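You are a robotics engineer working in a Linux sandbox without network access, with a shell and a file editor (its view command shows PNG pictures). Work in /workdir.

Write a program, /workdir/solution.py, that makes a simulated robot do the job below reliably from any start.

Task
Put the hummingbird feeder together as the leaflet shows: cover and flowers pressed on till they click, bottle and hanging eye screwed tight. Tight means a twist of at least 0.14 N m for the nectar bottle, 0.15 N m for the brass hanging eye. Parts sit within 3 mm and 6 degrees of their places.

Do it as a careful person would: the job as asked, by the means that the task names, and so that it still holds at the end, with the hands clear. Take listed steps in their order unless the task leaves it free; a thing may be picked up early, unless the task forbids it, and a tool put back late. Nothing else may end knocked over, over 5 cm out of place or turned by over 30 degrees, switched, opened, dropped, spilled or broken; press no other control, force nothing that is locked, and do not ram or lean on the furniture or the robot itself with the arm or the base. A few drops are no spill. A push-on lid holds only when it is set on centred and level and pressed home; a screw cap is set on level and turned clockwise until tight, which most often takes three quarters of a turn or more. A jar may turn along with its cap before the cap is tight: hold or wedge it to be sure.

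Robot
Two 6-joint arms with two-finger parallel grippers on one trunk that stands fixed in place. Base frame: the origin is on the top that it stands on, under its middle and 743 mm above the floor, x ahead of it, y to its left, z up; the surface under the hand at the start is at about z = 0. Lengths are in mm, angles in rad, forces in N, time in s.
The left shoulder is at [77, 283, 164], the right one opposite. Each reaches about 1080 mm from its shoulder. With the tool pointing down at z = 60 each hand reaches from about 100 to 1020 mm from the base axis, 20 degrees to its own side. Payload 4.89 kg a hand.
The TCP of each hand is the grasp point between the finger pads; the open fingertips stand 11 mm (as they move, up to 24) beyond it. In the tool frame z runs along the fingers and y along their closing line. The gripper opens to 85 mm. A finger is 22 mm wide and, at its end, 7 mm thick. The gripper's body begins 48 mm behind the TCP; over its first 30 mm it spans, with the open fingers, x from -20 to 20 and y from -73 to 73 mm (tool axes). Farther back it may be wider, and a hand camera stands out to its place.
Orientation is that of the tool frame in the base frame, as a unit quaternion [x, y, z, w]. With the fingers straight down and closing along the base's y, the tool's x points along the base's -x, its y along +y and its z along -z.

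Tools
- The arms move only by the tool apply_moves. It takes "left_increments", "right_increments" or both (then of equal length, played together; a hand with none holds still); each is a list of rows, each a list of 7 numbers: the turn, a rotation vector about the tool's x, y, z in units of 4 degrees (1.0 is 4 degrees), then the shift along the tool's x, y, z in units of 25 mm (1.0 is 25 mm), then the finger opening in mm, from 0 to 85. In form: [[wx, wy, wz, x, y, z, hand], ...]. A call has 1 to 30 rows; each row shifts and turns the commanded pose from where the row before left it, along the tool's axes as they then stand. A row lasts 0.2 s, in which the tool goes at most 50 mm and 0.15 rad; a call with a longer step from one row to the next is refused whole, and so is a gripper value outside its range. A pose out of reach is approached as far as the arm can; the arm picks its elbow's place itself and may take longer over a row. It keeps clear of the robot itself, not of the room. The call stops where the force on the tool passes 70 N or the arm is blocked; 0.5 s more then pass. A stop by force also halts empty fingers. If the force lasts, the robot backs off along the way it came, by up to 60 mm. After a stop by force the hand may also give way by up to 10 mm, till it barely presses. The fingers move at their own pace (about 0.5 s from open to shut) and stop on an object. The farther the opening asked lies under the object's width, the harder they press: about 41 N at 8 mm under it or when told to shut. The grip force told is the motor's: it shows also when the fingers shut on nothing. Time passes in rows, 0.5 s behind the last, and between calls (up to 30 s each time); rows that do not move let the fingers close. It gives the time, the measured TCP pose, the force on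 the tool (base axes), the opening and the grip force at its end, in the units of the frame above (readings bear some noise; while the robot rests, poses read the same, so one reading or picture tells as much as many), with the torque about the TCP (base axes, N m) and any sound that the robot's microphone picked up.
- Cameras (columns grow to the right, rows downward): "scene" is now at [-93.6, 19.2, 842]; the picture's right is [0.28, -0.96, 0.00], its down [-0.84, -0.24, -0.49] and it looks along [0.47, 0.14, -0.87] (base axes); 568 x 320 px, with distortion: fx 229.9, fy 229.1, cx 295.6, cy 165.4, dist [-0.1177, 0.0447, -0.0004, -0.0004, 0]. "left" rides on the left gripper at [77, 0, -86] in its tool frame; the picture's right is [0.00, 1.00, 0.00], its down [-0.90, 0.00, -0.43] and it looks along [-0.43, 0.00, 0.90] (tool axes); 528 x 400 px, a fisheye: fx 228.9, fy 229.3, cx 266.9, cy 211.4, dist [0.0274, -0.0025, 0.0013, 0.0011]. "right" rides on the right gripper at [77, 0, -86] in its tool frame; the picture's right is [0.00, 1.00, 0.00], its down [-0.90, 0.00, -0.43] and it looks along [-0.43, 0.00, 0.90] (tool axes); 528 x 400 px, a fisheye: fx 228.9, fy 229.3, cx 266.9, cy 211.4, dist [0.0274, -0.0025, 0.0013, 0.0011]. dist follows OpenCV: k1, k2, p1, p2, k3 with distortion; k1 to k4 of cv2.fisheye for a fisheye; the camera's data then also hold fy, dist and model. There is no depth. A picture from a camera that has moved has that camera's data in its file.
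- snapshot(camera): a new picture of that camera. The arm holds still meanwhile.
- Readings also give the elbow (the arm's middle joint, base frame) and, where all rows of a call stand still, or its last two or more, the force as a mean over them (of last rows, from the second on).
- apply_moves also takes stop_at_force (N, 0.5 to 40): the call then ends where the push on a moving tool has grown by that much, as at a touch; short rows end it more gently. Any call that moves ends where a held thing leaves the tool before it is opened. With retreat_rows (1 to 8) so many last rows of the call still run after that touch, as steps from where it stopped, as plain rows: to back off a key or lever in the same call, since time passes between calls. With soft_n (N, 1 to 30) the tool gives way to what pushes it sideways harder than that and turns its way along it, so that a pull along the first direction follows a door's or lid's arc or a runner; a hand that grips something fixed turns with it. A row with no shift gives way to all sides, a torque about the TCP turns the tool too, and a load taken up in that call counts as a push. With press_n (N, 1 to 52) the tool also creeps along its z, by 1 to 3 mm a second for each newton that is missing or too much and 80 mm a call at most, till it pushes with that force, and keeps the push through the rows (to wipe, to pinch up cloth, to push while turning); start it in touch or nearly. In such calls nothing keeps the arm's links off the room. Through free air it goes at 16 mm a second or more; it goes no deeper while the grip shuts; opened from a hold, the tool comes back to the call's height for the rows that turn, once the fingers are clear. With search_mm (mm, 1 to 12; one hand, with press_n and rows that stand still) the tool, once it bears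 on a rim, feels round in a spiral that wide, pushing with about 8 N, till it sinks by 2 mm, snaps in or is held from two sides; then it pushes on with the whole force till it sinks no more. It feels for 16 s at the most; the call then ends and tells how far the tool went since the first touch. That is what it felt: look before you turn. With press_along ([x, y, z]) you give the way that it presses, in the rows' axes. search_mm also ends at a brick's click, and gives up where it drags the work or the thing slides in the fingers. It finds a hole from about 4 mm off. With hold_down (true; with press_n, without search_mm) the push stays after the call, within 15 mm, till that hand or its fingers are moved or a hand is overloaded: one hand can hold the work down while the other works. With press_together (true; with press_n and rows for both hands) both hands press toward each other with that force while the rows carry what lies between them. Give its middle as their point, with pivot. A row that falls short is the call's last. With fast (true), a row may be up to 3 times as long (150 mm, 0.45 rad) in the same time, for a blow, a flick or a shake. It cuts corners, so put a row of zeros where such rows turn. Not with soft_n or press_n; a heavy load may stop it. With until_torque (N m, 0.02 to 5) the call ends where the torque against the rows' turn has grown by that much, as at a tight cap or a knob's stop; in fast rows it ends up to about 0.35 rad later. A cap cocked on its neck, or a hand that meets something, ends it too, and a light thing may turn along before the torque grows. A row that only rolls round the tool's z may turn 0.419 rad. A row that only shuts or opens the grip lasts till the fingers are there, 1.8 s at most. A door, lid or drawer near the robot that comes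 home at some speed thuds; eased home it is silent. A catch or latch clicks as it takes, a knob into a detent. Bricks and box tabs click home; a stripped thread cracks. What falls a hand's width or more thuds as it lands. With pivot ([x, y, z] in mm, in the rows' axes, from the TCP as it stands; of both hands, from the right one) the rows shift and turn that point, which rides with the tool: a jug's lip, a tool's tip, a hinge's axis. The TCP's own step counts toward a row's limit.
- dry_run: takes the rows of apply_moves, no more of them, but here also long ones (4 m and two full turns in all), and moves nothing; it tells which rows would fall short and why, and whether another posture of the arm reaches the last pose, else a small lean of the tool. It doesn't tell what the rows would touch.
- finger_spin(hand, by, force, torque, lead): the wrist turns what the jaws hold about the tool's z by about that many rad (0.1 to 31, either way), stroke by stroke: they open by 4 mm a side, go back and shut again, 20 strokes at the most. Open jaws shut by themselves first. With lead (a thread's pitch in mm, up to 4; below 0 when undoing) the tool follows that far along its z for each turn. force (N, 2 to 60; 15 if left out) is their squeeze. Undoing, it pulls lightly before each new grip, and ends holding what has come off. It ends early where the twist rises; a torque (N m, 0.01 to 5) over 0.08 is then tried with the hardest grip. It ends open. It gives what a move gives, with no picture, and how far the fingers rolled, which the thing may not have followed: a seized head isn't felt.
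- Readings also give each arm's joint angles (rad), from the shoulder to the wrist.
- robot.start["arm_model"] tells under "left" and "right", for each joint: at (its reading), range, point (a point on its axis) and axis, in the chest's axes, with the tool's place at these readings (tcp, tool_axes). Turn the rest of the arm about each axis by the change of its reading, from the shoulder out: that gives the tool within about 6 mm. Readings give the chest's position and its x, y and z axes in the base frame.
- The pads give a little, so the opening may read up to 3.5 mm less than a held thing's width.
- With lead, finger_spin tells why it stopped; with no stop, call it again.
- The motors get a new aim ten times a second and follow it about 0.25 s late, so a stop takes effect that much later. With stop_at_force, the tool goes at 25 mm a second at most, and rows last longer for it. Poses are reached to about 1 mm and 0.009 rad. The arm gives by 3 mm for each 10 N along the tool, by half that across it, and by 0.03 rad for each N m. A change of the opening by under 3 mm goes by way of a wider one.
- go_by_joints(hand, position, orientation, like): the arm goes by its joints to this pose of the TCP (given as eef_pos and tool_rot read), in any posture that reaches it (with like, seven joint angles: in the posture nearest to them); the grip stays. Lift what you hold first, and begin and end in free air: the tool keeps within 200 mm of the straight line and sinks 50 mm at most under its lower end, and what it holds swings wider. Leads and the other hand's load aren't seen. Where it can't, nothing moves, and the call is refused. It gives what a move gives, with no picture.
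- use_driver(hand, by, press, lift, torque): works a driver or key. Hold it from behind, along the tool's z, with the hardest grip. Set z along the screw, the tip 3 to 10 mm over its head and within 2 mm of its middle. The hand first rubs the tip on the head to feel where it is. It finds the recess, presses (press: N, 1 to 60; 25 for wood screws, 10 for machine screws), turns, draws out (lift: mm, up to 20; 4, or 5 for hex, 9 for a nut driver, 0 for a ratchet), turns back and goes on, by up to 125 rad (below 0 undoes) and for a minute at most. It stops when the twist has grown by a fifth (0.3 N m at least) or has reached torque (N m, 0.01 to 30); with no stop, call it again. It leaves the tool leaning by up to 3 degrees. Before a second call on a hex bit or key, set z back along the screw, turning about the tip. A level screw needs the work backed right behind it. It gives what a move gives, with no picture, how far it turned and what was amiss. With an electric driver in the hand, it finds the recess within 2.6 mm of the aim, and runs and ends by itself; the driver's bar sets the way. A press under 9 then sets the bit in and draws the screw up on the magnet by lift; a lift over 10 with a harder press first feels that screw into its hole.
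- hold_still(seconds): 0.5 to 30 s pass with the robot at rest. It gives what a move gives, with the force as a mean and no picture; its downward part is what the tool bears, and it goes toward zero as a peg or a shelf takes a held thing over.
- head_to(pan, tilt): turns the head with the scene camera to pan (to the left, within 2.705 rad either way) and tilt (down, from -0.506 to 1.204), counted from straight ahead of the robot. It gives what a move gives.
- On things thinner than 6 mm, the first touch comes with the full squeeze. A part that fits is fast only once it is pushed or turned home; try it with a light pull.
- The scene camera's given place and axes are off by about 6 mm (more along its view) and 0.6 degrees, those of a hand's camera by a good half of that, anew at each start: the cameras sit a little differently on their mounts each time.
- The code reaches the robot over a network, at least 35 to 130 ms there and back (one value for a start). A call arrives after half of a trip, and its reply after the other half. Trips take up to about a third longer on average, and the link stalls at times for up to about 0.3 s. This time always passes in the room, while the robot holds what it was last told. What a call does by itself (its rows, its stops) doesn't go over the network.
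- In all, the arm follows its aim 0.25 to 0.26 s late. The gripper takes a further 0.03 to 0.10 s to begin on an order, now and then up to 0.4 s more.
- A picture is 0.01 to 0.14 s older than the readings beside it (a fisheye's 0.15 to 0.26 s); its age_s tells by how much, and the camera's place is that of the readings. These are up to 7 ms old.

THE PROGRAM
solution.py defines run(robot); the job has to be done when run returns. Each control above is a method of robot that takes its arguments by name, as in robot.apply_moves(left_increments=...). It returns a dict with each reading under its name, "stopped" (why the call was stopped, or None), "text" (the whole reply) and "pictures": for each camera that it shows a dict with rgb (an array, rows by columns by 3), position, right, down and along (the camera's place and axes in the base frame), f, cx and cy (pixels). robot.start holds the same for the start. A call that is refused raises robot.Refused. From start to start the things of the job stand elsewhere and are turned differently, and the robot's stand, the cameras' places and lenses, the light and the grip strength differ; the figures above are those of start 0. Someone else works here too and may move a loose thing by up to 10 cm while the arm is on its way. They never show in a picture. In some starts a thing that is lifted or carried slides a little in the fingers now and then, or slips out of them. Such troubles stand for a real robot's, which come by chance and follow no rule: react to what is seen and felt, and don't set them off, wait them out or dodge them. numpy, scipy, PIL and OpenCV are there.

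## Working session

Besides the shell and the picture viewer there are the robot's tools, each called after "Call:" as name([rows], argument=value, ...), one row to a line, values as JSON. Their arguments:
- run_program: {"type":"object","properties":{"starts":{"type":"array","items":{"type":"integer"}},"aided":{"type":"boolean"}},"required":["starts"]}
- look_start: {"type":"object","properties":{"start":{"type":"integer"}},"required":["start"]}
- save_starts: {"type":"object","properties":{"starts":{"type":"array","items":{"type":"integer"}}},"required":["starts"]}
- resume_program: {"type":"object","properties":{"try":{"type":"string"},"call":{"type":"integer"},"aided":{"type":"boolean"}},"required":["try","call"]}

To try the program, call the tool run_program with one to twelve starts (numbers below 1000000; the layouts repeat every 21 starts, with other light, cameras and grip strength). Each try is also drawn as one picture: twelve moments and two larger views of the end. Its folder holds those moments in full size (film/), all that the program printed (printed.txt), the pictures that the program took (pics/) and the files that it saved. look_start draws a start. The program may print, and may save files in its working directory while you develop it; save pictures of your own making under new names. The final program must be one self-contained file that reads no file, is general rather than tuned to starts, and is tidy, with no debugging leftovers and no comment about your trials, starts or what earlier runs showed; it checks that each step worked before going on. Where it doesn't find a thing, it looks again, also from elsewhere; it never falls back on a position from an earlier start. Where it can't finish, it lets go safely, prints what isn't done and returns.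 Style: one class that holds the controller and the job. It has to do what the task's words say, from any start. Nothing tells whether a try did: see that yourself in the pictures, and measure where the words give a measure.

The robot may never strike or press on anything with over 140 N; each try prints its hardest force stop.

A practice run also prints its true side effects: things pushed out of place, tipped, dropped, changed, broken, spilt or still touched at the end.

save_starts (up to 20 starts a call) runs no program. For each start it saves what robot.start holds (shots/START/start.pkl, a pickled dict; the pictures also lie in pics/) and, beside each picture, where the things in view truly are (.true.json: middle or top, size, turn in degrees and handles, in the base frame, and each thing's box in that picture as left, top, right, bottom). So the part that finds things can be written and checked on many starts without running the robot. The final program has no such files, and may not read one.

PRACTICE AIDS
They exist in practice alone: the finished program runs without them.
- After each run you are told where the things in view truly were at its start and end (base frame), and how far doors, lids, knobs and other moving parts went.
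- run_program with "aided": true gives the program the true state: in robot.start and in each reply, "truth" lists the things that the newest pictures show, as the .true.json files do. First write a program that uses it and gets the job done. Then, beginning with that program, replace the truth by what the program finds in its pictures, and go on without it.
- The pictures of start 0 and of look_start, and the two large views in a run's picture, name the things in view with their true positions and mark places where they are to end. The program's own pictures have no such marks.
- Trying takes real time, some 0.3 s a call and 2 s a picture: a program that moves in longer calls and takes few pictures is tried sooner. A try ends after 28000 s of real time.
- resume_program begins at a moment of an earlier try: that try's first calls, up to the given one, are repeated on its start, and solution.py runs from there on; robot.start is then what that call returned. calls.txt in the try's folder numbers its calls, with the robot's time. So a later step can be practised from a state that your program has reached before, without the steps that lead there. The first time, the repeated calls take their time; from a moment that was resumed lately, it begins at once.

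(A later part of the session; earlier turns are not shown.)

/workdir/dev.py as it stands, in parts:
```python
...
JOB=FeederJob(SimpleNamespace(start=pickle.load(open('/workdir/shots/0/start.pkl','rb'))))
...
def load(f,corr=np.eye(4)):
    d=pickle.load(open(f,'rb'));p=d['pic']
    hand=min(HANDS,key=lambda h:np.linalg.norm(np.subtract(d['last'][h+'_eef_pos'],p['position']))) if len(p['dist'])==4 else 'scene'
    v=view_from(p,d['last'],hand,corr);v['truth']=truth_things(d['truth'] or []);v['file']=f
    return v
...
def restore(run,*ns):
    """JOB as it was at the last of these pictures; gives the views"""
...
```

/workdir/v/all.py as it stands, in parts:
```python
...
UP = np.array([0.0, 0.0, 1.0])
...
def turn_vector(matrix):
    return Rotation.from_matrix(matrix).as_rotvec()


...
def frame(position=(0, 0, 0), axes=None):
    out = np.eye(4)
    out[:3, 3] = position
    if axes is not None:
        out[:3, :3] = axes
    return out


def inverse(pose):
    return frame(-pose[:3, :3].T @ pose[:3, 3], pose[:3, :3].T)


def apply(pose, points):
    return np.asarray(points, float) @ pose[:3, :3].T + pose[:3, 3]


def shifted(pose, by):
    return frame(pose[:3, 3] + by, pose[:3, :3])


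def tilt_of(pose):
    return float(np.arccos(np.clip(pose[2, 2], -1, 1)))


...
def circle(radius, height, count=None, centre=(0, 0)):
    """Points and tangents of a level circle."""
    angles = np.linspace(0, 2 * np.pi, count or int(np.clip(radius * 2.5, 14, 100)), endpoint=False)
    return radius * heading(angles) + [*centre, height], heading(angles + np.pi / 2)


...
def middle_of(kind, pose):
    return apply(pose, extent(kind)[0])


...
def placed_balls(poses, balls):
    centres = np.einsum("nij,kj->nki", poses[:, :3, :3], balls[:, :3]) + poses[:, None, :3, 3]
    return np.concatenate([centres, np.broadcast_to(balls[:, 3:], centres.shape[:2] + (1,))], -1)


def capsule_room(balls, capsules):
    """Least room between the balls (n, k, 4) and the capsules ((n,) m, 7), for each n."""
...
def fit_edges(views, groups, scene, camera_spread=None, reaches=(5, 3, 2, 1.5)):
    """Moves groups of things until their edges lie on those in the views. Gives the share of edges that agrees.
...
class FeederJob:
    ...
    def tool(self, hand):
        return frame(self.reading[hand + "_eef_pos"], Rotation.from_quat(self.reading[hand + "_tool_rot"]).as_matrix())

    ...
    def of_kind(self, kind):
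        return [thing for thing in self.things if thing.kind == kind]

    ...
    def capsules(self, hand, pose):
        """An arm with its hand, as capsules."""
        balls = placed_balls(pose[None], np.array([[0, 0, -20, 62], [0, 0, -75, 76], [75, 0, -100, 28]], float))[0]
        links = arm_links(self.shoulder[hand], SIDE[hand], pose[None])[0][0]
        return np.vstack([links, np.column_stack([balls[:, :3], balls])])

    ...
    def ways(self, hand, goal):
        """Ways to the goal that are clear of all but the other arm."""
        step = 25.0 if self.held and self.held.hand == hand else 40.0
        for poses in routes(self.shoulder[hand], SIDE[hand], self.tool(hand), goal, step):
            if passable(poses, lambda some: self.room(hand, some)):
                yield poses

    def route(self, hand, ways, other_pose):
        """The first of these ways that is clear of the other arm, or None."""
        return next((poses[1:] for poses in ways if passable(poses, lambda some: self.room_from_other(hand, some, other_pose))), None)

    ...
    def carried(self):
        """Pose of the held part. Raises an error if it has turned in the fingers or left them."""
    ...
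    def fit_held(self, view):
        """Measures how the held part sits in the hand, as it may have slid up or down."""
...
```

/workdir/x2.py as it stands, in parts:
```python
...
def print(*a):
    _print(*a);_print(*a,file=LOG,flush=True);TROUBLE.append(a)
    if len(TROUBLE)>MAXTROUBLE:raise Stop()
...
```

View /workdir/v/a.png

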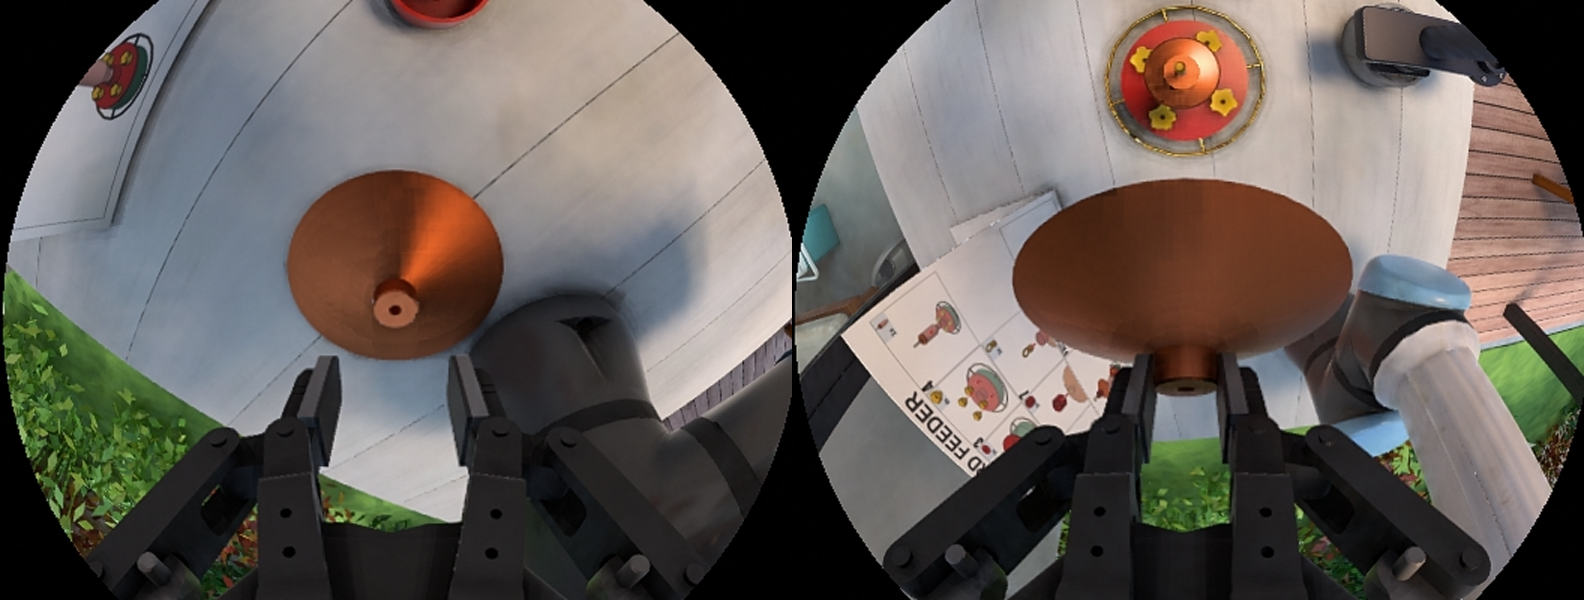

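```bash
cd /workdir && cat > t26.py <<'E'
from dev import *
import re
def held_pics():
    for d in sorted(glob.glob('runs/0[23]*')):
        for f in sorted(glob.glob(d+'/[0-9][0-9][0-9].pkl')):
            D=pickle.load(open(f,'rb'))
            if D.get('in_hand') is not None and 'things' in D: yield d,int(f[-7:-4]),D
if __name__=='__main__':
  for d,n,D in held_pics():
    v,=restore(d,n);p=JOB.held
    if p is None:continue
    t=time.time();b=p.in_hand
    piv=frame(apply(JOB.carried(),p.grip),v['tool'][:3,:3])
    try:JOB.fit_held(v)
    except RuntimeError as e:print(d,n,p.kind,e);continue
    t=time.time()-t
    tr=SimpleNamespace(kind=p.kind,pose=p.pose);ag=fit_edges([v],[([tr],piv,[0]*6)],[],reaches=(1.5,))
    T=[x for x in v['truth'] if x['kind']==p.kind];m=middle_of(p.kind,p.pose)
    x=min(T,key=lambda x:np.linalg.norm(x['centre']-m)) if T else None
    print(d[5:],n,p.kind,f'ag{ag:.2f} {t:.1f}s shift',apply(p.in_hand,p.grip)-apply(b,p.grip),'deg',np.degrees(turn_vector(p.in_hand[:3,:3]@b[:3,:3].T)).round(1),f'tilt{np.degrees(tilt_of(p.pose)):.0f}',(f"true{x['tilt']} err{(m-x['centre']).round(1)}" if x else ''),f'w{p.width}')
E
export OMP_NUM_THREADS=1; python3 t26.py 2>&1 | cut -c1-170
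```

```text
022_start0 17 cover ag0.71 0.2s shift [0.36 0.12 0.43] deg [ 0.  -0.5  0.1] tilt0 true0 err[-0.2  0.3 -0.2] w38.3
022_start0 18 cover ag0.77 0.2s shift [0.08 0.12 0.55] deg [-0.1 -0.3  0.2] tilt0 true0 err[-0.   0.5 -1.3] w38.3
022_start0 23 flower ag0.61 0.2s shift [-0.25  0.16 -0.47] deg [-0. -0. -0.] tilt0 true0 err[-0.9  0.1  0.5] w27.2
022_start0 28 flower ag0.58 0.1s shift [ 0.94  0.26 -0.86] deg [ 0.  -0.1  0. ] tilt0 true1 err[-0.5  0.5  0.3] w27.6
022_start0 32 flower ag0.61 0.1s shift [-0.03  0.27  0.15] deg [-0. -0. -0.] tilt0 true0 err[-0.2  0.1 -0.4] w27.4
022_start0 40 flower ag0.58 0.1s shift [-0.96  0.04 -1.63] deg [-0.  -0.1 -0. ] tilt87 true1 err[ 2.4 -7.9  4.7] w27.1
022_start0 45 flower ag0.55 0.1s shift [ 0.47 -0.23  0.89] deg [ 0.   0.2 -0. ] tilt51 true50 err[-0.2 -0.1 -1.8] w27.8
022_start0 48 flower ag0.66 0.2s shift [ 0.09  0.11 -0.01] deg [-0. -0.  0.] tilt0 true0 err[ 0.2  1.  -0.5] w26.8
022_start0 61 flower ag0.60 0.1s shift [ 1.15  0.15 -0.19] deg [ 0.  -0.1  0. ] tilt1 true0 err[-1.2 -0.4  0.8] w27.6
022_start0 62 flower ag0.64 0.2s shift [0.17 0.08 0.26] deg [-0.  -0.1 -0. ] tilt0 true2 err[ 0.2  0.6 -0. ] w27.6
022_start0 63 flower ag0.70 0.1s shift [ 1.04  0.07 -0.74] deg [ 0.  -0.1  0. ] tilt0 true2 err[-0.1 -0.1 -0. ] w27.6
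022_start0 64 flower ag0.64 0.2s shift [0.16 0.01 0.18] deg [-0.  -0.2 -0. ] tilt0 true3 err[ 0.6  1.3 -1.7] w27.6
022_start0 65 flower ag0.64 0.1s shift [ 0.07 -0.    0.16] deg [-0. -0. -0.] tilt1 true3 err[ 0.7  1.3 -2. ] w27.6
023_start0 17 cover ag0.70 0.3s shift [0.72 0.49 0.16] deg [-0.2 -0.3  0.1] tilt0 true0 err[-0.6 -0.1 -0.1] w39.0
023_start0 21 flower ag0.66 0.2s shift [-0.04  0.54  0.06] deg [-0. -0. -0.] tilt0 true1 err[-0.4  0.4 -0.3] w27.2
023_start0 25 flower ag0.54 0.2s shift [-0.08  0.3  -0.23] deg [ 0.  -0.1 -0. ] tilt0 true0 err[ 0.   0.5 -0.6] w27.3
023_start0 29 flower ag0.63 0.2s shift [0.26 0.09 0.36] deg [-0.  -0.1  0. ] tilt0 true1 err[ 0.4  0.6 -0.7] w27.8
023_start0 37 flower ag0.58 0.2s shift [ 0.24 -0.46  0.46] deg [ 0.   0.1 -0. ] tilt0 true1 err[ 0.3  0.1 -0.4] w27.5
023_start0 41 bottle ag0.56 0.3s shift [ 2.49  0.1  -0.04] deg [-0.1  0.6  0. ] tilt1 true1 err[-0.1 -0.5 -0.4] w23.8
023_start0 55 roof ag0.92 0.2s shift [-0.41  0.2  -0.28] deg [ 0.2  0.2 -0. ] tilt0 true0 err[-0.8 -0.   0.2] w24.0
023_start0 58 roof ag0.88 0.2s shift [-0.13  0.22  0.27] deg [-0.2  0.   0. ] tilt0 true0 err[-0.  -0.  -0.3] w25.7
023_start0 62 cup ag0.73 0.2s shift [-0.95  0.42 -8.3 ] deg [ 0.1 -0.1 -0. ] tilt0 true0 err[ 0.2  0.1 -0.7] w46.3
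023_start0 63 cup ag0.68 0.2s shift [-0.44  0.03 -1.83] deg [0.1 2.4 0. ] tilt3 true3 err[-0.1 -0.  -1.1] w46.3
023_start0 64 cup ag0.68 0.3s shift [-0.22  0.18  0.33] deg [ 0.   1.4 -0. ] tilt2 true2 err[-0.   0.1 -0. ] w46.3
023_start0 65 cup ag0.68 0.3s shift [-0.95 -0.11  0.31] deg [-0.1  0.8 -0. ] tilt1 true1 err[-0.5  0.8 -0.7] w46.3
023_start0 66 cup ag0.69 0.3s shift [-0.32 -0.05  0.14] deg [0.  1.2 0. ] tilt1 true1 err[-0.9  0.2  0.1] w46.3
023_start0 69 cup ag0.71 0.3s shift [-0.12  0.36  0.93] deg [-0.1  0.1 -0. ] tilt0 true0 err[-0.5  0.7 -1.1] w47.8
023_start0 70 cup ag0.70 0.2s shift [-0.55  0.07  0.34] deg [-0.2  1.1  0. ] tilt1 true1 err[-0.1  0.2 -1.3] w47.8
023_start0 71 cup ag0.70 0.2s shift [-0.52 -0.03  1.01] deg [-0.2  1.2  0. ] tilt2 true1 err[ 0.2  0.4 -1.2] w47.8
023_start0 72 cup ag0.70 0.2s shift [-0.54  0.03  0.54] deg [-0.1  1.1  0. ] tilt1 true1 err[-0.5  0.3 -0.8] w47.8
023_start0 73 cup ag0.69 0.2s shift [-0.68 -0.04  0.59] deg [-0.1  1.2  0. ] tilt1 true1 err[-0.5  0.2 -0.7] w47.8
023_start0 76 cup ag0.73 0.2s shift [-0.45  0.31  0.47] deg [-0.1  0.4 -0. ] tilt0 true0 err[-0.5  0.7 -0.5] w46.4
023_start0 77 cup ag0.68 0.2s shift [-0.57  0.04  0.8 ] deg [-0.   1.3 -0. ] tilt1 true1 err[-0.7  0.3 -0.2] w46.4
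023_start0 78 cup ag0.72 0.2s shift [-0.53  0.04  0.69] deg [-0.   1.3  0. ] tilt1 true1 err[-0.3 -0.2 -0.5] w46.4
023_start0 79 cup ag0.69 0.2s shift [-0.32 -0.04 -0.06] deg [-0.1  1.2  0. ] tilt1 true1 err[-0.3 -0.1  0. ] w46.4
023_start0 80 cup ag0.71 0.2s shift [-0.56  0.04  0.46] deg [-0.1  1.2  0. ] tilt1 true1 err[-0.2 -0.1 -0.2] w46.4
023_start0 83 cup ag0.74 0.2s shift [-0.04  0.19  0.35] deg [-0.2  0.4  0. ] tilt0 true0 err[ 0.  -0.1 -0.3] w46.3
023_start0 84 cup ag0.72 0.2s shift [-0.61 -0.1   0.85] deg [-0.1  1.1  0. ] tilt2 true2 err[-0.2  0.4 -0.5] w46.3
023_start0 85 cup ag0.75 0.2s shift [-0.56  0.08  0.04] deg [-0.1  1.2 -0. ] tilt1 true1 err[0.  0.4 0.1] w46.3
023_start0 86 cup ag0.73 0.2s shift [-0.29  0.02  0.93] deg [-0.1  1.1  0. ] tilt1 true1 err[-0.7  0.2 -0.1] w46.3
023_start0 87 cup ag0.72 0.2s shift [-0.53  0.05  0.5 ] deg [-0.1  1.3  0. ] tilt1 true1 err[-0.7  0.2 -0.1] w46.3
023_start0 90 cup ag0.75 0.2s shift [-0.17  0.24  0.52] deg [ 0.1  0.5 -0. ] tilt0 true0 err[-0.1  0.8 -0.6] w46.2
023_start0 91 cup ag0.69 0.2s shift [-0.22 -0.37  0.39] deg [-0.   1.3  0. ] tilt1 true1 err[ 0.2 -0.2 -0.8] w46.2
023_start0 92 cup ag0.72 0.2s shift [-0.48  0.34  0.26] deg [ 0.1  1.3 -0. ] tilt1 true1 err[-0.7 -0.1 -1.1] w46.2
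023_start0 93 cup ag0.72 0.2s shift [-0.29  0.28  0.67] deg [0. 1. 0.] tilt1 true1 err[ 0.1 -0.2 -0.3] w46.2
023_start0 94 cup ag0.72 0.2s shift [-0.65  0.14  0.67] deg [-0.   1.1  0. ] tilt1 true1 err[ 0.1 -0.2 -0.2] w46.2
023_start0 97 cup ag0.72 0.2s shift [-0.36  0.29  0.26] deg [-0.   0.4 -0. ] tilt0 true0 err[-0.5 -0.3 -0.9] w46.3
023_start0 98 cup ag0.71 0.2s shift [-0.61  0.    0.54] deg [-0.1  1.2  0. ] tilt1 true1 err[-0.4  0.5 -0.5] w46.3
023_start0 99 cup ag0.72 0.2s shift [-0.29 -0.14  0.81] deg [-0.1  1.3  0. ] tilt1 true1 err[-0.1  0.2 -0.7] w46.3
023_start0 100 cup ag0.71 0.2s shift [-0.53  0.19  0.62] deg [-0.2  1.3  0. ] tilt1 true1 err[-0.7 -0.2 -0.3] w46.3
023_start0 101 cup ag0.72 0.2s shift [-0.67 -0.03  0.81] deg [-0.2  1.3  0. ] tilt1 true1 err[-0.6 -0.2 -0.3] w46.3
023_start0 104 cup ag0.71 0.2s shift [ 0.1   0.2  -3.63] deg [0.1 0.3 0. ] tilt0 true0 err[-0.8 -0.3  0. ] w46.6
023_start0 105 cup ag0.67 0.2s shift [-0.44  0.3   0.1 ] deg [-0.   1.2  0. ] tilt1 true1 err[-0.5  0.1 -0.4] w46.6
023_start0 106 cup ag0.67 0.2s shift [-0.56 -0.26  0.03] deg [-0.1  1.2  0. ] tilt1 true1 err[-0.8 -0.4  0.2] w46.6
023_start0 107 cup ag0.72 0.2s shift [-0.23 -0.08  0.75] deg [-0.1  1.4  0. ] tilt1 true1 err[-0.2  0.1 -0.7] w46.6
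023_start0 108 cup ag0.73 0.2s shift [-0.39  0.09  0.27] deg [-0.1  1.5  0. ] tilt1 true1 err[-0.2  0.2 -0.7] w46.6
023_start7 17 cover ag0.79 0.3s shift [0.22 0.24 0.51] deg [-0.1 -0.3  0.2] tilt0 true0 err[-0.5  0.4 -0.6] w39.3
023_start7 21 flower ag0.63 0.2s shift [-0.13  0.49 -0.42] deg [ 0.  -0.1 -0. ] tilt0 true0 err[-0.3  0.7 -0.1] w27.0
023_start7 26 flower ag0.62 0.2s shift [ 0.05 -0.1   0.12] deg [ 0.  -0.3 -0. ] tilt87 true85 err[ 0.9 -0.1 -1.1] w27.4
023_start7 29 flower ag0.66 0.2s shift [ 0.01  0.31 -0.15] deg [-0.  -0.1 -0. ] tilt0 true1 err[0.3 0.6 0.7] w27.4
023_start7 34 flower ag0.51 0.2s shift [0.53 0.04 0.86] deg [ 0.   0.3 -0. ] tilt51 true51 err[ 0.4 -0.4 -0.5] w27.4
023_start7 37 flower ag0.66 0.2s shift [-0.78  0.16  1.2 ] deg [-0.  -0.1 -0. ] tilt0 true0 err[-0.   1.3 -1.1] w27.5
023_start7 41 flower ag0.58 0.2s shift [ 0.01  0.43 -0.33] deg [-0.  -0.1  0. ] tilt0 true0 err[-0.1 -0.   0.1] w26.3
023_start7 113 bottle ag0.64 0.2s shift [-0.99  0.12  4.89] deg [-0.1  0.8  0. ] tilt91 true90 err[ 0.3  1.1 -2.6] w51.6
023_start7 116 bottle ag0.59 0.3s shift [2.42 0.11 0.63] deg [0.2 0.5 0. ] tilt0 true0 err[-0.8  0.3 -1. ] w23.3
023_start7 124 roof ag0.92 0.2s shift [ 1.25 -0.28  0.52] deg [ 0.1  0.2 -0. ] tilt0 true0 err[-0.9 -0.1 -0.5] w24.9
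023_start7 128 cup ag0.57 0.2s shift [ 0.64  0.29 -0.98] deg [-0.2  0.2  0.1] tilt0 true0 err[-0.2 -0.1  0.4] w47.6
023_start7 131 cup ag0.65 0.2s shift [ 0.23  0.19 -0.31] deg [-0.1  1.   0. ] tilt1 true0 err[-0.4 -0.1  0.1] w47.7
023_start7 134 cup ag0.70 0.2s shift [-0.23  0.27 -0.61] deg [-0.1  1.   0.1] tilt1 true0 err[-0.  -0.6  0.5] w47.4
023_start7 137 cup ag0.67 0.2s shift [-0.38  0.27 -0.5 ] deg [-0.  1.  0.] tilt1 true0 err[ 0.2 -0.4  0.6] w47.8
023_start7 140 cup ag0.64 0.2s shift [ 0.04  0.2  -0.27] deg [-0.   0.9  0. ] tilt1 true0 err[-0.2 -0.1  0.9] w47.5
023_start7 143 cup ag0.62 0.2s shift [ 0.18  0.41 -0.18] deg [-0.1  1.   0.1] tilt1 true0 err[-0.4 -0.2  0.2] w47.2
023_start7 146 cup ag0.69 0.2s shift [-0.12  0.25 -0.13] deg [-0.   0.8  0. ] tilt1 true0 err[-0.4  0.3 -0.2] w47.4
023_start7 149 cup ag0.67 0.2s shift [ 0.5   0.41 -0.17] deg [-0.1  0.4  0.1] tilt0 true0 err[-0.3  0.5  0.1] w47.1
023_start7 152 cup ag0.63 0.2s shift [ 0.11  0.46 -0.63] deg [-0.   0.5  0. ] tilt1 true0 err[-0.8  0.3  0.1] w47.7
023_start7 155 cup ag0.69 0.2s shift [0.11 0.2  0.09] deg [-0.  1.  0.] tilt1 true0 err[-0.4  0.5 -0. ] w47.3
023_start7 158 cup ag0.71 0.2s shift [ 0.46  0.05 -0.76] deg [-0.  1.  0.] tilt1 true0 err[-0.5  0.1  0.9] w47.1
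023_start7 161 cup ag0.62 0.2s shift [ 0.44  0.32 -0.55] deg [-0.1  1.1  0.1] tilt1 true0 err[-0.7  0.3  0.3] w46.7
023_start7 164 cup ag0.70 0.2s shift [-0.29  0.05 -0.02] deg [-0.1  0.9  0. ] tilt1 true0 err[-0.1  0.2  0.7] w46.9
023_start7 167 cup ag0.63 0.2s shift [-0.36  0.38  0.47] deg [-0.2 -0.3  0.1] tilt0 true0 err[-0.4  0.9  0.1] w46.3
023_start7 170 cup ag0.65 0.2s shift [ 0.31  0.26 -0.44] deg [-0.1  1.1  0. ] tilt1 true0 err[-0.7 -0.7  0.4] w46.6
023_start7 173 cup ag0.69 0.2s shift [-0.18  0.3  -0.31] deg [-0.1  0.8  0. ] tilt1 true0 err[-0.5  0.3  0.3] w46.2
023_start7 176 cup ag0.65 0.3s shift [ 1.    0.47 -1.36] deg [ 0.  -0.9  0. ] tilt1 true2 err[-0.6  0.1  0.1] w46.5
023_start7 179 cup ag0.72 0.2s shift [-0.49  0.05 -0.41] deg [-0.   0.8  0. ] tilt1 true0 err[0.1 0.4 0.4] w46.2
023_start7 182 cup ag0.66 0.2s shift [-0.39  0.39 -0.48] deg [-0.2  0.8  0.1] tilt1 true0 err[-0.8  0.2  0.7] w46.1
023_start7 185 cup ag0.67 0.2s shift [ 0.02  0.36 -0.48] deg [-0.1  0.8  0.1] tilt1 true0 err[-0.4 -0.4  0.5] w46.3
023_start7 188 cup ag0.65 0.2s shift [ 0.    0.43 -0.34] deg [-0.1  0.6  0.1] tilt1 true0 err[-0.4  0.1  0.5] w46.5
023_start7 191 cup ag0.68 0.2s shift [-0.18  0.31 -0.74] deg [-0.  1.  0.] tilt1 true1 err[-0.5  0.2  0.8] w46.4
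023_start7 194 cup ag0.65 0.2s shift [-0.05  0.32 -0.51] deg [-0.1  1.   0. ] tilt1 true0 err[-0.2 -0.6  0.8] w46.4
023_start7 197 cup ag0.68 0.2s shift [ 0.3   0.27 -0.42] deg [-0.1  0.8  0. ] tilt1 true0 err[0.  0.2 0.5] w46.5
023_start7 200 cup ag0.71 0.2s shift [ 0.23  0.16 -0.44] deg [-0.   0.8  0. ] tilt1 true0 err[-0.5  0.2  0.7] w46.2
023_start7 203 cup ag0.66 0.2s shift [ 0.19  0.18 -0.28] deg [-0.1  0.6  0. ] tilt1 true0 err[-0.5  0.1 -0.3] w47.9
023_start7 206 cup ag0.66 0.2s shift [ 0.3   0.18 -0.16] deg [-0.1  0.9  0.1] tilt1 true0 err[-0.6 -0.1  0.4] w46.3
023_start7 209 cup ag0.66 0.2s shift [-0.08  0.47 -0.38] deg [-0.2  0.6  0.1] tilt1 true0 err[-0.7  0.1  0.7] w48.0
023_start7 212 cup ag0.65 0.2s shift [ 0.02  0.38 -0.44] deg [-0.1  0.8  0.1] tilt1 true0 err[-0.3  0.5  0.2] w47.9
023_start7 215 cup ag0.70 0.2s shift [-0.07  0.18  0.07] deg [-0.1  0.5  0. ] tilt1 true0 err[-0.1 -0.4  0.4] w46.3
023_start7 218 cup ag0.70 0.2s shift [-0.04  0.06 -0.18] deg [-0.1  0.5  0. ] tilt1 true0 err[ 0.3 -0.2 -0.4] w46.5
023_start7 221 cup ag0.71 0.2s shift [ 0.21  0.3  -0.51] deg [-0.1  0.9  0.1] tilt1 true0 err[0.2 0.4 0.7] w46.3
023_start7 224 cup ag0.65 0.2s shift [ 0.11  0.41 -0.28] deg [-0.   1.1  0. ] tilt1 true0 err[-0.8  0.2 -0.2] w46.5
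023_start7 227 cup ag0.69 0.2s shift [ 0.06  0.25 -0.09] deg [-0.  1.  0.] tilt1 true0 err[-0.1  0.8  0.2] w46.7
023_start7 230 cup ag0.66 0.2s shift [-0.01  0.11 -0.38] deg [-0.1  1.2  0. ] tilt1 true0 err[-0.1 -0.5 -0. ] w46.4
024_start3 17 cover ag0.72 0.3s shift [ 0.45 -0.   11.07] deg [-0.3 -0.1 -0.8] tilt0 true0 err[0.5 0.7 0.5] w40.0
024_start3 21 bottle ag0.72 0.3s shift [ 2.09  0.   -0.01] deg [ 0.1 -0.2  0. ] tilt0 true0 err[0.7 0.4 0.3] w5.7
024_start3 29 roof ag0.82 0.2s shift [0.81 0.69 0.15] deg [-0.3  0.3  0. ] tilt1 true0 err[ 0.6  0.3 -0.4] w23.9
024_start3 33 cup ag0.73 0.2s shift [-0.34 -0.18  0.3 ] deg [-0.1  0.2  0. ] tilt0 true0 err[ 0.8  0.5 -0.1] w47.2
024_start3 37 eye ag0.79 0.2s shift [0.27 0.04 0.35] deg [-0.2  0.4 -0.1] tilt0 true0 err[-0.3  0.1 -0.3] w6.0
026_start25 19 cover ag0.74 0.3s shift [ 0.04 -0.    0.14] deg [-0.1 -0.2  0.1] tilt0 true0 err[-0.   1.1 -0.1] w38.6
026_start25 23 flower ag0.63 0.2s shift [-0.22  0.11 -1.23] deg [ 0.   0.1 -0. ] tilt0 true1 err[-1.4  1.   0.1] w27.3
026_start25 24 flower ag0.59 0.3s shift [ 0.02  0.12 -0.17] deg [-0.   0.1  0. ] tilt0 true1 err[-1.4  0.8  0.2] w27.3
026_start25 25 flower ag0.62 0.2s shift [ 0.36 -0.02 -0.35] deg [-0.   0.1  0. ] tilt0 true1 err[-1.1  0.5  0.3] w27.3
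026_start25 26 flower ag0.65 0.2s shift [ 0.02  0.02 -0.23] deg [-0.   0.3  0. ] tilt1 true1 err[-1.   0.3  0.5] w27.3
026_start25 34 flower ag0.46 0.2s shift [ 3.89  0.22 -4.82] deg [0.1 0.1 0.1] tilt180 true180 err[ 0.3 -0.2  5.6] w26.7
026_start25 38 flower ag0.47 0.2s shift [0.18 0.22 0.2 ] deg [-0.   0.1  0. ] tilt51 true51 err[ 1.   0.2 -0.4] w27.6
026_start25 41 flower ag0.63 0.2s shift [0.16 0.31 0.15] deg [-0. -0.  0.] tilt0 true0 err[-0.1  0.9 -0.4] w27.7
026_start25 45 flower ag0.63 0.2s shift [-0.43  0.66 -0.64] deg [ 0.   0.1 -0. ] tilt0 true0 err[-0.1  0.5 -0.1] w26.9
028_start25 17 cover ag0.74 0.3s shift [0.12 0.3  0.07] deg [-0.1 -0.6  0. ] tilt0 true0 err[0.3 0.2 0. ] w39.8
028_start25 21 flower ag0.62 0.2s shift [-0.15  0.09 -0.86] deg [-0.   0.3  0. ] tilt1 true1 err[-0.8  0.7  0.6] w28.2
028_start25 24 flower ag0.57 0.2s shift [0.21 0.14 0.01] deg [-0. -0.  0.] tilt0 true0 err[0.4 0.9 0.2] w27.7
028_start25 33 flower ag0.71 0.1s shift [0.03 0.12 0.23] deg [0.  0.1 0. ] tilt180 true180 err[-0.4  0.3  0.2] w25.9
028_start25 37 flower ag0.63 0.1s shift [ 0.1   0.07 -0.2 ] deg [-0. -0. -0.] tilt51 true51 err[0.4 1.7 0.5] w27.7
028_start25 40 flower ag0.59 0.1s shift [-0.08  0.31 -0.42] deg [ 0.   0.2 -0. ] tilt0 true1 err[0.2 0.9 0.3] w27.3
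028_start25 43 flower ag0.64 0.2s shift [ 0.61  0.17 -0.56] deg [-0.  0.  0.] tilt0 true0 err[ 0.2  0.7 -0.1] w27.1
028_start25 46 flower ag0.62 0.2s shift [0.13 0.22 0.14] deg [-0.   0.1  0. ] tilt0 true0 err[ 0.5  0.6 -0. ] w26.9
028_start25 49 flower ag0.63 0.2s shift [0.2  0.23 0.42] deg [-0.  0.  0.] tilt0 true0 err[ 0.4  0.4 -0.5] w27.9
028_start25 53 flower ag0.76 0.2s shift [-0.24  0.08 -0.36] deg [ 0.   0.3 -0. ] tilt0 true1 err[-0.4 -0.5  0.1] w27.4
028_start25 56 flower ag0.69 0.2s shift [ 0.14  0.21 -0.21] deg [-0.  -0.2 -0. ] tilt1 true1 err[0.  0.6 0.1] w27.9
028_start25 60 flower ag0.59 0.1s shift [-0.03  0.14 -0.33] deg [-0.   0.1  0. ] tilt0 true0 err[ 0.2  0.4 -0.4] w27.3
028_start25 63 flower ag0.56 0.2s shift [ 0.76  0.28 -0.45] deg [ 0. -0.  0.] tilt0 true0 err[0.2 0.8 0.3] w27.2
028_start25 66 flower ag0.62 0.2s shift [-0.06  0.29 -0.2 ] deg [ 0.   0.2 -0. ] tilt0 true0 err[ 0.8  0.9 -0.6] w26.8
028_start25 69 flower ag0.68 0.1s shift [0.16 0.22 0.33] deg [-0.   0.2  0. ] tilt0 true0 err[ 1.1  0.9 -0.4] w26.8
028_start25 72 flower ag0.53 0.1s shift [0.12 0.4  0.33] deg [-0.   0.1  0. ] tilt0 true0 err[ 0.7  0.8 -0.6] w26.8
028_start25 75 flower ag0.62 0.1s shift [ 0.03  0.29 -0.07] deg [-0.   0.2  0. ] tilt0 true0 err[0.3 0.5 0.3] w26.7
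028_start25 78 flower ag0.67 0.2s shift [0.13 0.23 0.31] deg [0.  0.1 0. ] tilt0 true0 err[ 0.4  0.8 -0.1] w26.8
028_start25 81 flower ag0.67 0.2s shift [0.13 0.14 0.07] deg [ 0.  0. -0.] tilt0 true1 err[ 0.1  0.8 -0.5] w26.0
028_start25 84 flower ag0.67 0.2s shift [-0.1   0.56 -0.36] deg [-0.   0.1  0. ] tilt0 true1 err[-0.3  0.5 -0.2] w26.8
028_start25 87 flower ag0.66 0.2s shift [ 0.03  0.21 -1.81] deg [ 0.   0.1 -0. ] tilt0 true2 err[-0.1  1.2  1.6] w26.9
028_start25 90 flower ag0.73 0.2s shift [ 0.77  0.17 -0.19] deg [0.  0.1 0. ] tilt0 true0 err[-0.1  0.7  0.2] w27.8
028_start25 93 flower ag0.62 0.2s shift [ 0.42  0.35 -0.91] deg [0.  0.1 0. ] tilt0 true0 err[-0.5 -0.   0.1] w26.7
028_start25 96 flower ag0.55 0.2s shift [-0.08  0.44 -0.4 ] deg [ 0.  -0.1 -0. ] tilt0 true1 err[ 0.7  0.6 -0.2] w26.2
028_start25 99 flower ag0.62 0.2s shift [ 0.01  0.27 -0.11] deg [ 0.   0.1 -0. ] tilt0 true0 err[ 0.2 -0.4 -0.2] w26.5
028_start25 102 flower ag0.71 0.2s shift [-0.04  0.32 -0.43] deg [ 0.  -0.1 -0. ] tilt0 true1 err[0.  0.1 0.1] w26.1
028_start25 105 flower ag0.60 0.1s shift [ 0.53  0.19 -0.88] deg [ 0. -0. -0.] tilt0 true0 err[-0.4 -0.1  0.9] w26.8
028_start25 108 flower ag0.63 0.1s shift [ 0.7   0.22 -0.44] deg [0.  0.1 0. ] tilt0 true0 err[-0.1  0.4  0. ] w26.8
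028_start25 111 flower ag0.63 0.1s shift [ 0.66  0.15 -0.53] deg [ 0. -0.  0.] tilt0 true0 err[-0.3 -0.   0.3] w26.8
028_start25 114 flower ag0.63 0.1s shift [-0.03  0.13 -0.27] deg [ 0.  0. -0.] tilt0 true1 err[ 0.2 -0.  -0.3] w26.6
028_start25 117 flower ag0.63 0.1s shift [-0.32  0.33 -0.63] deg [ 0.   0.1 -0. ] tilt0 true0 err[0.4 0.9 0. ] w26.8
028_start25 120 flower ag0.63 0.1s shift [0.13 0.33 0.15] deg [ 0.  0. -0.] tilt0 true0 err[ 0.4  1.3 -0.6] w26.4
028_start25 123 flower ag0.62 0.1s shift [ 0.37  0.29 -1.06] deg [0. 0. 0.] tilt0 true0 err[-0.3  0.8  0.8] w26.5
028_start25 126 flower ag0.62 0.1s shift [ 0.71  0.2  -0.57] deg [ 0. -0.  0.] tilt0 true0 err[ 0.4 -0.1  0.4] w26.4
028_start25 129 flower ag0.64 0.2s shift [0.27 0.26 0.18] deg [ 0. -0. -0.] tilt0 true1 err[ 0.2  1.4 -1. ] w26.2
028_start25 132 flower ag0.59 0.1s shift [ 0.45  0.25 -0.87] deg [0. 0. 0.] tilt0 true0 err[0.3 0.7 1.1] w26.6
028_start25 135 flower ag0.66 0.2s shift [-0.2   0.29 -0.58] deg [ 0.   0.1 -0. ] tilt0 true1 err[0.4 0.1 0.3] w26.9
029_start35 17 cover ag0.68 0.2s shift [-0.75 -0.08  0.43] deg [ 1.2  5.9 -1. ] tilt6 true7 err[ 0.   0.7 -0.2] w39.7
029_start35 21 flower ag0.65 0.1s shift [-0.11 -0.13 -0.46] deg [-0.   0.2  0. ] tilt0 true0 err[-0.1 -0.5  0.5] w27.6
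029_start35 25 flower ag0.66 0.1s shift [ 0.81  0.01 -1.59] deg [-0.  -0.1  0. ] tilt0 true0 err[ 0.1 -0.2  0.4] w27.8
029_start35 29 flower ag0.64 0.1s shift [ 1.   -0.38 -0.85] deg [ 0. -0. -0.] tilt0 true0 err[-0.2 -0.2  1.2] w27.5
029_start35 33 flower ag0.52 0.1s shift [ 0.07 -0.24  0.21] deg [ 0.   0.1 -0. ] tilt0 true0 err[ 0.   0.1 -0.8] w27.6
029_start35 37 cup ag0.88 0.2s shift [-1.55  0.06  2.42] deg [ 0.  -0.5  0. ] tilt0 true0 err[-0.   0.2 -2.7] w47.9
029_start35 40 eye ag0.63 0.1s shift [-1.73 -0.06  2.61] deg [-0.1 -0.   0. ] tilt0 true0 err[-0.2 -1.3 -4.3] w6.0
029_start35 43 bottle ag0.60 0.3s shift [1.55 0.08 0.15] deg [-0.1 -0.4  0. ] tilt1 true0 err[ 0.9 -0.2  0.4] w5.4
029_start35 47 roof ag0.76 0.2s shift [-0.87  0.02 -0.17] deg [ 0.1  0.2 -0. ] tilt0 true0 err[-0.2  0.6 -0.3] w25.4
029_start35 51 cup ag0.71 0.2s shift [-0.06 -0.11  0.12] deg [ 0.1  0.6 -0. ] tilt0 true0 err[ 0.   0.  -0.3] w48.1
029_start35 55 eye ag0.56 0.2s shift [0.4  0.39 0.6 ] deg [-0.3  0.4  0. ] tilt1 true0 err[ 0.6 -0.4 -0.6] w6.0
030_start46 17 cover ag0.74 0.3s shift [0.11 0.29 0.11] deg [ 0.2 -0.2  0.1] tilt0 true0 err[ 0.1  0.1 -0.3] w39.6
030_start46 21 flower ag0.58 0.2s shift [-0.18 -0.09 -0.77] deg [ 0.   0.3 -0. ] tilt0 true0 err[-0.4  0.9  0.2] w28.2
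030_start46 24 flower ag0.62 0.1s shift [0.18 0.38 0.24] deg [-0. -0.  0.] tilt0 true0 err[-0.1  0.7 -0.1] w26.3
030_start46 33 flower ag0.58 0.1s shift [-7.77  0.23  9.85] deg [-0. -0.  0.] tilt180 true180 err[ -1.3  -0.7 -13.2] w27.0
030_start46 37 flower ag0.50 0.1s shift [0.22 0.01 0.32] deg [ 0.   0.1 -0. ] tilt51 true51 err[0.4 0.7 0.3] w27.6
030_start46 40 flower ag0.63 0.2s shift [0.16 0.42 0.38] deg [-0.  -0.1  0. ] tilt0 true0 err[ 0.4  0.3 -0. ] w27.1
030_start46 44 flower ag0.67 0.2s shift [ 0.99 -0.05 -0.97] deg [-0. -0. -0.] tilt0 true0 err[-0.2  0.1  0.8] w27.5
030_start46 48 flower ag0.69 0.2s shift [-0.28  0.24  0.02] deg [-0.  0.  0.] tilt0 true0 err[ 0.3 -1.5 -0.2] w27.6
030_start46 51 flower ag0.66 0.1s shift [0.29 0.29 0.3 ] deg [-0.  -0.1  0. ] tilt0 true0 err[-0.6  0.9 -0. ] w26.9
030_start46 55 bottle ag0.59 0.2s shift [ 1.35  0.15 -0.02] deg [-0.2 -0.2  0. ] tilt0 true0 err[ 0.6 -0.4  0.2] w5.5
030_start46 59 roof ag0.22 0.2s shift [ 0.71 -0.04  3.24] deg [ 0.1 -0.  -0. ] tilt0 true26 err[-0.1  5.4 -2.8] w24.1
030_start46 65 cup ag0.74 0.2s shift [0.13 0.33 0.5 ] deg [0.1 0.3 0. ] tilt1 true0 err[-0.1  1.  -0.3] w47.5
030_start46 69 eye ag0.77 0.2s shift [-0.06  0.02 -0.27] deg [-0.2  0.2  0. ] tilt0 true0 err[-1.   0.   0.3] w6.2
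```

```bash
cd /workdir && cat src/d_arm.py | sed -n 1,166p
```

```text
# ---------------------------------------------------------------- arms

SIDE, OTHER = {"left": 1.0, "right": -1.0}, {"left": "right", "right": "left"}
UPPER_ARM, FOREARM, WRIST_OFFSET, WRIST_LINK, TOOL_LENGTH = 425.0, 392.0, 134.0, 100.0, 242.0
ROLL_LIMIT, PARKING_RADIUS, PARKING_HEIGHT, HOVER, SQUEEZE = 2.95, 490.0, 540.0, 75.0, 22.0
CAMERA = frame([77.0, 0.0, -86.2], np.array([[0, 1, 0], [-0.9026, 0, -0.4305], [-0.4305, 0, 0.9026]]).T)
CAMERA_SLANT = 0.445
YAWS = np.arange(24) * np.pi / 12
# Where each hand's camera looks over the table from: x, y and the way it faces.
LOOKOUTS = {"right": [(20, -170, 1.9), (130, -150, 2.0), (430, -200, 0.2), (420, 60, 0.3), (260, 140, 1.0)],
            "left": [(420, 230, -0.2), (420, 560, 0.0)]}
MAST = np.array([[0, 0, -20, 0, 0, 20, 48], [-95, 0, 100, 60, 0, 100, 30], [0, 0, 100, -160, 0, 840, 20]], float)


def fingertip(opening):
    """How far the fingertips stand beyond the TCP at this opening."""
    return float(np.sqrt(57.5 ** 2 - (opening / 2 - 5.7) ** 2) - 33.0)


def hand_balls(opening):
    """The gripper and its camera as balls (x, y, z, radius) in the tool frame."""
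    tip, half = fingertip(opening), opening / 2
    balls = [(0, 0, -68, 22), (0, 0, -100, 40), (80, 0, -97, 20), (55, 0, -112, 15), (-45, 0, -100, 21)]
    for side in (-1, 1):
        balls += [(x, side * (half + 3.5), tip - z, 3.5) for x in (-7.5, 0, 7.5) for z in (3.5, 10)]
        balls += [(x, side * (half + 5), tip - z, 5.5) for x in (-5.5, 5.5) for z in (18, 28)]
        balls += [(0, side * (half + 13), tip - 42, 14), (0, side * (half + 16), tip - 58, 17),
                  (0, side * (38 + half / 3), -68, 22), (0, side * 30, -75, 24)]
    return np.array(balls, float)


def arm_plane(shoulder, side, position, tool_z):
    """Forward and inward directions of the arm's plane and the direction of the last wrist link."""
    reach = position - TOOL_LENGTH * tool_z - shoulder
    radius = np.maximum(np.hypot(reach[..., 0], reach[..., 1]), WRIST_OFFSET + 1e-3)
    azimuth = np.arctan2(reach[..., 1], reach[..., 0]) + side * np.arcsin(WRIST_OFFSET / radius)
    forward, inward = heading(azimuth), heading(azimuth - side * np.pi / 2)
    return forward, inward, side * np.cross(inward, tool_z)


def roll_of(shoulder, side, poses):
    """Angle of the last joint, counted anticlockwise from above when the fingers point down."""
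    tool_x, tool_z = poses[..., :3, 0], poses[..., :3, 2]
    link = unit(arm_plane(shoulder, side, poses[..., :3, 3], tool_z)[2])
    return np.arctan2((np.cross(link, tool_x) * tool_z).sum(-1), -(link * tool_x).sum(-1))


def poses_with_roll(shoulder, side, position, tool_z, roll):
    link = unit(arm_plane(shoulder, side, position, tool_z)[2])
    tool_x = np.cross(tool_z, link) * np.sin(roll)[:, None] - link * np.cos(roll)[:, None]
    poses = np.tile(np.eye(4), (len(roll), 1, 1))
    poses[:, :3] = np.stack([tool_x, np.cross(tool_z, tool_x), tool_z, position], -1)
    return poses


def arm_links(shoulder, side, poses):
    """Elbow-up solution for each pose: the links as capsules (end, end, radius), and if it exists."""
    position, tool_z = poses[:, :3, 3], poses[:, :3, 2]
    forward, inward, link = arm_plane(shoulder, side, position, tool_z)
    wrist3 = position - TOOL_LENGTH * tool_z
    wrist2 = wrist3 - WRIST_LINK * unit(link)
    wrist1 = wrist2 - (WRIST_OFFSET - 7) * inward
    out, up = ((wrist1 - shoulder) * forward).sum(-1), wrist1[:, 2] - shoulder[2]
    bend = np.arccos(np.clip((out ** 2 + up ** 2 - UPPER_ARM ** 2 - FOREARM ** 2) / (2 * UPPER_ARM * FOREARM), -1, 1))
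    pitch = np.arctan2(out, up) - np.arctan2(FOREARM * np.sin(bend), UPPER_ARM + FOREARM * np.cos(bend))
    elbow = shoulder + UPPER_ARM * (np.sin(pitch)[:, None] * forward + np.cos(pitch)[:, None] * UP)
    wrist_angle = pitch + bend + np.arctan2(link[:, 2], (link * forward).sum(-1))
    exists = ((np.linalg.norm((wrist3 - shoulder)[:, :2], axis=1) > WRIST_OFFSET + 25) & (bend > 0.35) & (bend < 2.8)
              & (pitch > -1.3) & (wrist_angle > -0.9) & (wrist_angle < 4.4) & (forward[:, 0] > -0.97)
              & (np.linalg.norm(link, axis=1) > 0.4) & (abs(roll_of(shoulder, side, poses)) < ROLL_LIMIT))
    top = np.broadcast_to(shoulder, position.shape)
    links = [(top - 150 * UP, top + 10 * UP, 68), (top, top + 150 * inward, 64),
             (top + 138 * inward, elbow + 138 * inward, 52), (elbow + 150 * inward, elbow, 62),
             (elbow + 7 * inward, wrist1, 46), (wrist1 - 15 * inward, wrist2, 44),
             (wrist2 - 20 * unit(link), wrist3, 44), (wrist3 - 10 * tool_z, position - 120 * tool_z, 42)]
    return np.stack([np.column_stack([a, b, np.full(len(a), r)]) for a, b, r in links], 1), exists


def link_balls(links):
    steps = np.linspace(0, 1, 8)[:, None]
    centres = links[..., None, :3] * (1 - steps) + links[..., None, 3:6] * steps
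    radii = np.broadcast_to(links[..., None, 6:], centres.shape[:-1] + (1,))
    return np.concatenate([centres, radii], -1).reshape(links.shape[:-2] + (-1, 4))


def placed_balls(poses, balls):
    centres = np.einsum("nij,kj->nki", poses[:, :3, :3], balls[:, :3]) + poses[:, None, :3, 3]
    return np.concatenate([centres, np.broadcast_to(balls[:, 3:], centres.shape[:2] + (1,))], -1)


def capsule_room(balls, capsules):
    """Least room between the balls (n, k, 4) and the capsules ((n,) m, 7), for each n."""
    start, span = capsules[..., None, :, :3], capsules[..., None, :, 3:6] - capsules[..., None, :, :3]
    offset = balls[:, :, None, :3] - start
    along = np.clip((offset * span).sum(-1) / ((span * span).sum(-1) + 1e-9), 0, 1)
    room = np.linalg.norm(offset - along[..., None] * span, axis=-1) - capsules[..., None, :, 6] - balls[:, :, 3:]
    return room.min((1, 2))



def straight(start, end, step=20.0, swing=0.12):
    """Poses along the straight way between two frames, the first left out."""
    shift, rotation = end[:3, 3] - start[:3, 3], turn_vector(end[:3, :3] @ start[:3, :3].T)
    count = int(max(np.linalg.norm(shift) / step, np.linalg.norm(rotation) / swing)) + 1
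    return np.array([frame(start[:3, 3] + shift * part, turn(rotation * part) @ start[:3, :3])
                     for part in np.arange(1, count + 1) / count])


def swept(shoulder, side, corners, step):
    """Poses along legs that are even in radius, bearing, height, roll and lean, eased at each corner."""
    def poses_at(rows):
        position = shoulder * [1, 1, 0] + rows[:, :1] * heading(rows[:, 1]) + rows[:, 2:3] * UP
        return poses_with_roll(shoulder, side, position, unit(rows[:, 4:]), rows[:, 3])

    legs = [corners[:1]]
    for a, b in zip(corners[:-1], corners[1:]):
        trial = poses_at(np.linspace(a, b, 9))
        shifts = np.linalg.norm(np.diff(trial[:, :3, 3], axis=0), axis=1)
        swings = Rotation.from_matrix(trial[1:, :3, :3] @ trial[:-1, :3, :3].transpose(0, 2, 1)).magnitude()
        length = 8 * max(shifts.max() / step, swings.max() / 0.125)
        if length > 0.01:
            pace = np.array([0.3, 0.6] + [1.0] * int(max(np.ceil(length - 1.8), 0)) + [0.6, 0.3, 0.0])
            legs.append(a + np.cumsum(pace)[:, None] / pace.sum() * (b - a))
    return poses_at(np.vstack(legs))


def routes(shoulder, side, start, goal, step):
    """Ways between two poses, the shortest first: direct, over a height, drawn in or out, and by corners picked at random."""
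    ends = []
    for pose in (start, goal):
        reach = pose[:3, 3] - shoulder
        ends.append([np.hypot(*reach[:2]), np.arctan2(reach[1], reach[0]), pose[2, 3], roll_of(shoulder, side, pose),
                     *pose[:3, 2]])
    a, b = np.array(ends)
    yield swept(shoulder, side, np.array([a, b]), step)
    top = max(a[2], b[2])
    for radius, height in itertools.product((None, a[0], b[0], 300, 480, 600), top + np.array([0, 40, 90, 160, 260, 360])):
        corners = np.array([a, a, a, b, b, b])
        corners[1:5, 2] = height
        if radius:
            corners[2:4, 0] = radius
        yield swept(shoulder, side, corners, step)
    random = np.random.default_rng(0)
    for _ in range(160):
        corners = np.array([a, a, a, b, b, b])
        corners[1:5, :4] += random.normal(size=(4, 4)) * np.outer([1, 2, 2, 1], [25, 0.08, 15, 0.3]) + [0, 0, 25, 0]
        corners[2:4, 0] = random.uniform(220, 600)
        corners[2:4, 2] = random.uniform(min(a[2], b[2]), top + 300)
        yield swept(shoulder, side, corners, step)


def passable(poses, room_at):
    """Whether a way is clear, or at least no tighter than its ends are. Tries a few of its poses first."""
    for some in (np.concatenate([poses[:-1:5], poses[-1:]]), poses):
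        room = room_at(some)
        from_ends = np.linalg.norm(some[:, None, :3, 3] - some[[0, -1], :3, 3], axis=-1)
        if (room < np.minimum(room[[0, -1]] - 1.5 + 0.1 * from_ends, 0).min(1)).any():
            return False
    return True


def view_poses(target, distance, slant):
    """Tool poses all round a point, with the hand's camera aimed at it, slant from straight down."""
    all_axes = [fingers_down(yaw, slant - CAMERA_SLANT) for yaw in YAWS]
    return np.array([frame(target - axes @ (distance * CAMERA[:3, 2] + CAMERA[:3, 3]), axes) for axes in all_axes])
```

```bash
cd /workdir && cat > t27.py <<'E'
from dev import *
v58,=restore('030',58);L=JOB.tool('left');print('left tool',L[:3,3],JOB.reading['left_joint angles'])
roof=JOB.of_kind('roof')[0];rp=roof.pose
v59,=restore('030',59);print('left tool',JOB.tool('left')[:3,3]);p=JOB.held;goal=JOB.tool('right')
grasp=rp@inverse(p.in_hand)
raised=shifted(grasp,12*UP);back=raised@frame(-55*UP)
caps=JOB.capsules('left',L)
pts=np.vstack([circle(70.6,0,90)[0]]);B=np.column_stack([apply(p.in_hand,pts),np.zeros(90)])
def room(P):return np.array([[capsule_room(placed_balls(np.array([q]),B),caps[i:i+1])[0] for i in range(3)] for q in P]).round(0)
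print(room([grasp,raised,back]))
JOB.reading=dict(JOB.reading);JOB.reading['right_eef_pos']=back[:3,3];JOB.reading['right_tool_rot']=Rotation.from_matrix(back[:3,:3]).as_quat()
w=JOB.route('right',JOB.ways('right',goal),L);print(np.column_stack([w[:,:3,3].round(),room(w)]))
E
python3 t27.py
```

```text
left tool [501.6 206.  539.4] [0.173, 0.073, 0.0, 0.981, 1.054, 1.569, -0.002]
left tool [501.6 205.9 539.4]
[[ 16. 120. 185.]
 [ 15. 109. 177.]
 [ 22.  69. 145.]]
[[223. 434. 119.  22.  66. 141.]
 [225. 423. 128.  24.  61. 132.]
 [229. 404. 143.  28.  55. 119.]
 [233. 385. 158.  35.  52. 107.]
 [236. 367. 174.  42.  52.  98.]
 [239. 348. 189.  51.  54.  91.]
 [241. 329. 204.  61.  58.  87.]
 [243. 311. 219.  72.  63.  84.]
 [245. 292. 234.  84.  70.  84.]
 [247. 273. 249.  98.  78.  84.]
 [248. 255. 264. 114.  87.  86.]
 [249. 236. 279. 130.  96.  89.]
 [250. 217. 294. 148. 107.  94.]
 [250. 199. 309. 166. 119.  99.]
 [250. 180. 324. 185. 133. 105.]
 [250. 162. 340. 205. 148. 113.]
 [249. 151. 349. 217. 157. 118.]
 [249. 145. 353. 223. 162. 120.]
 [249. 145. 353. 223. 162. 120.]]
```

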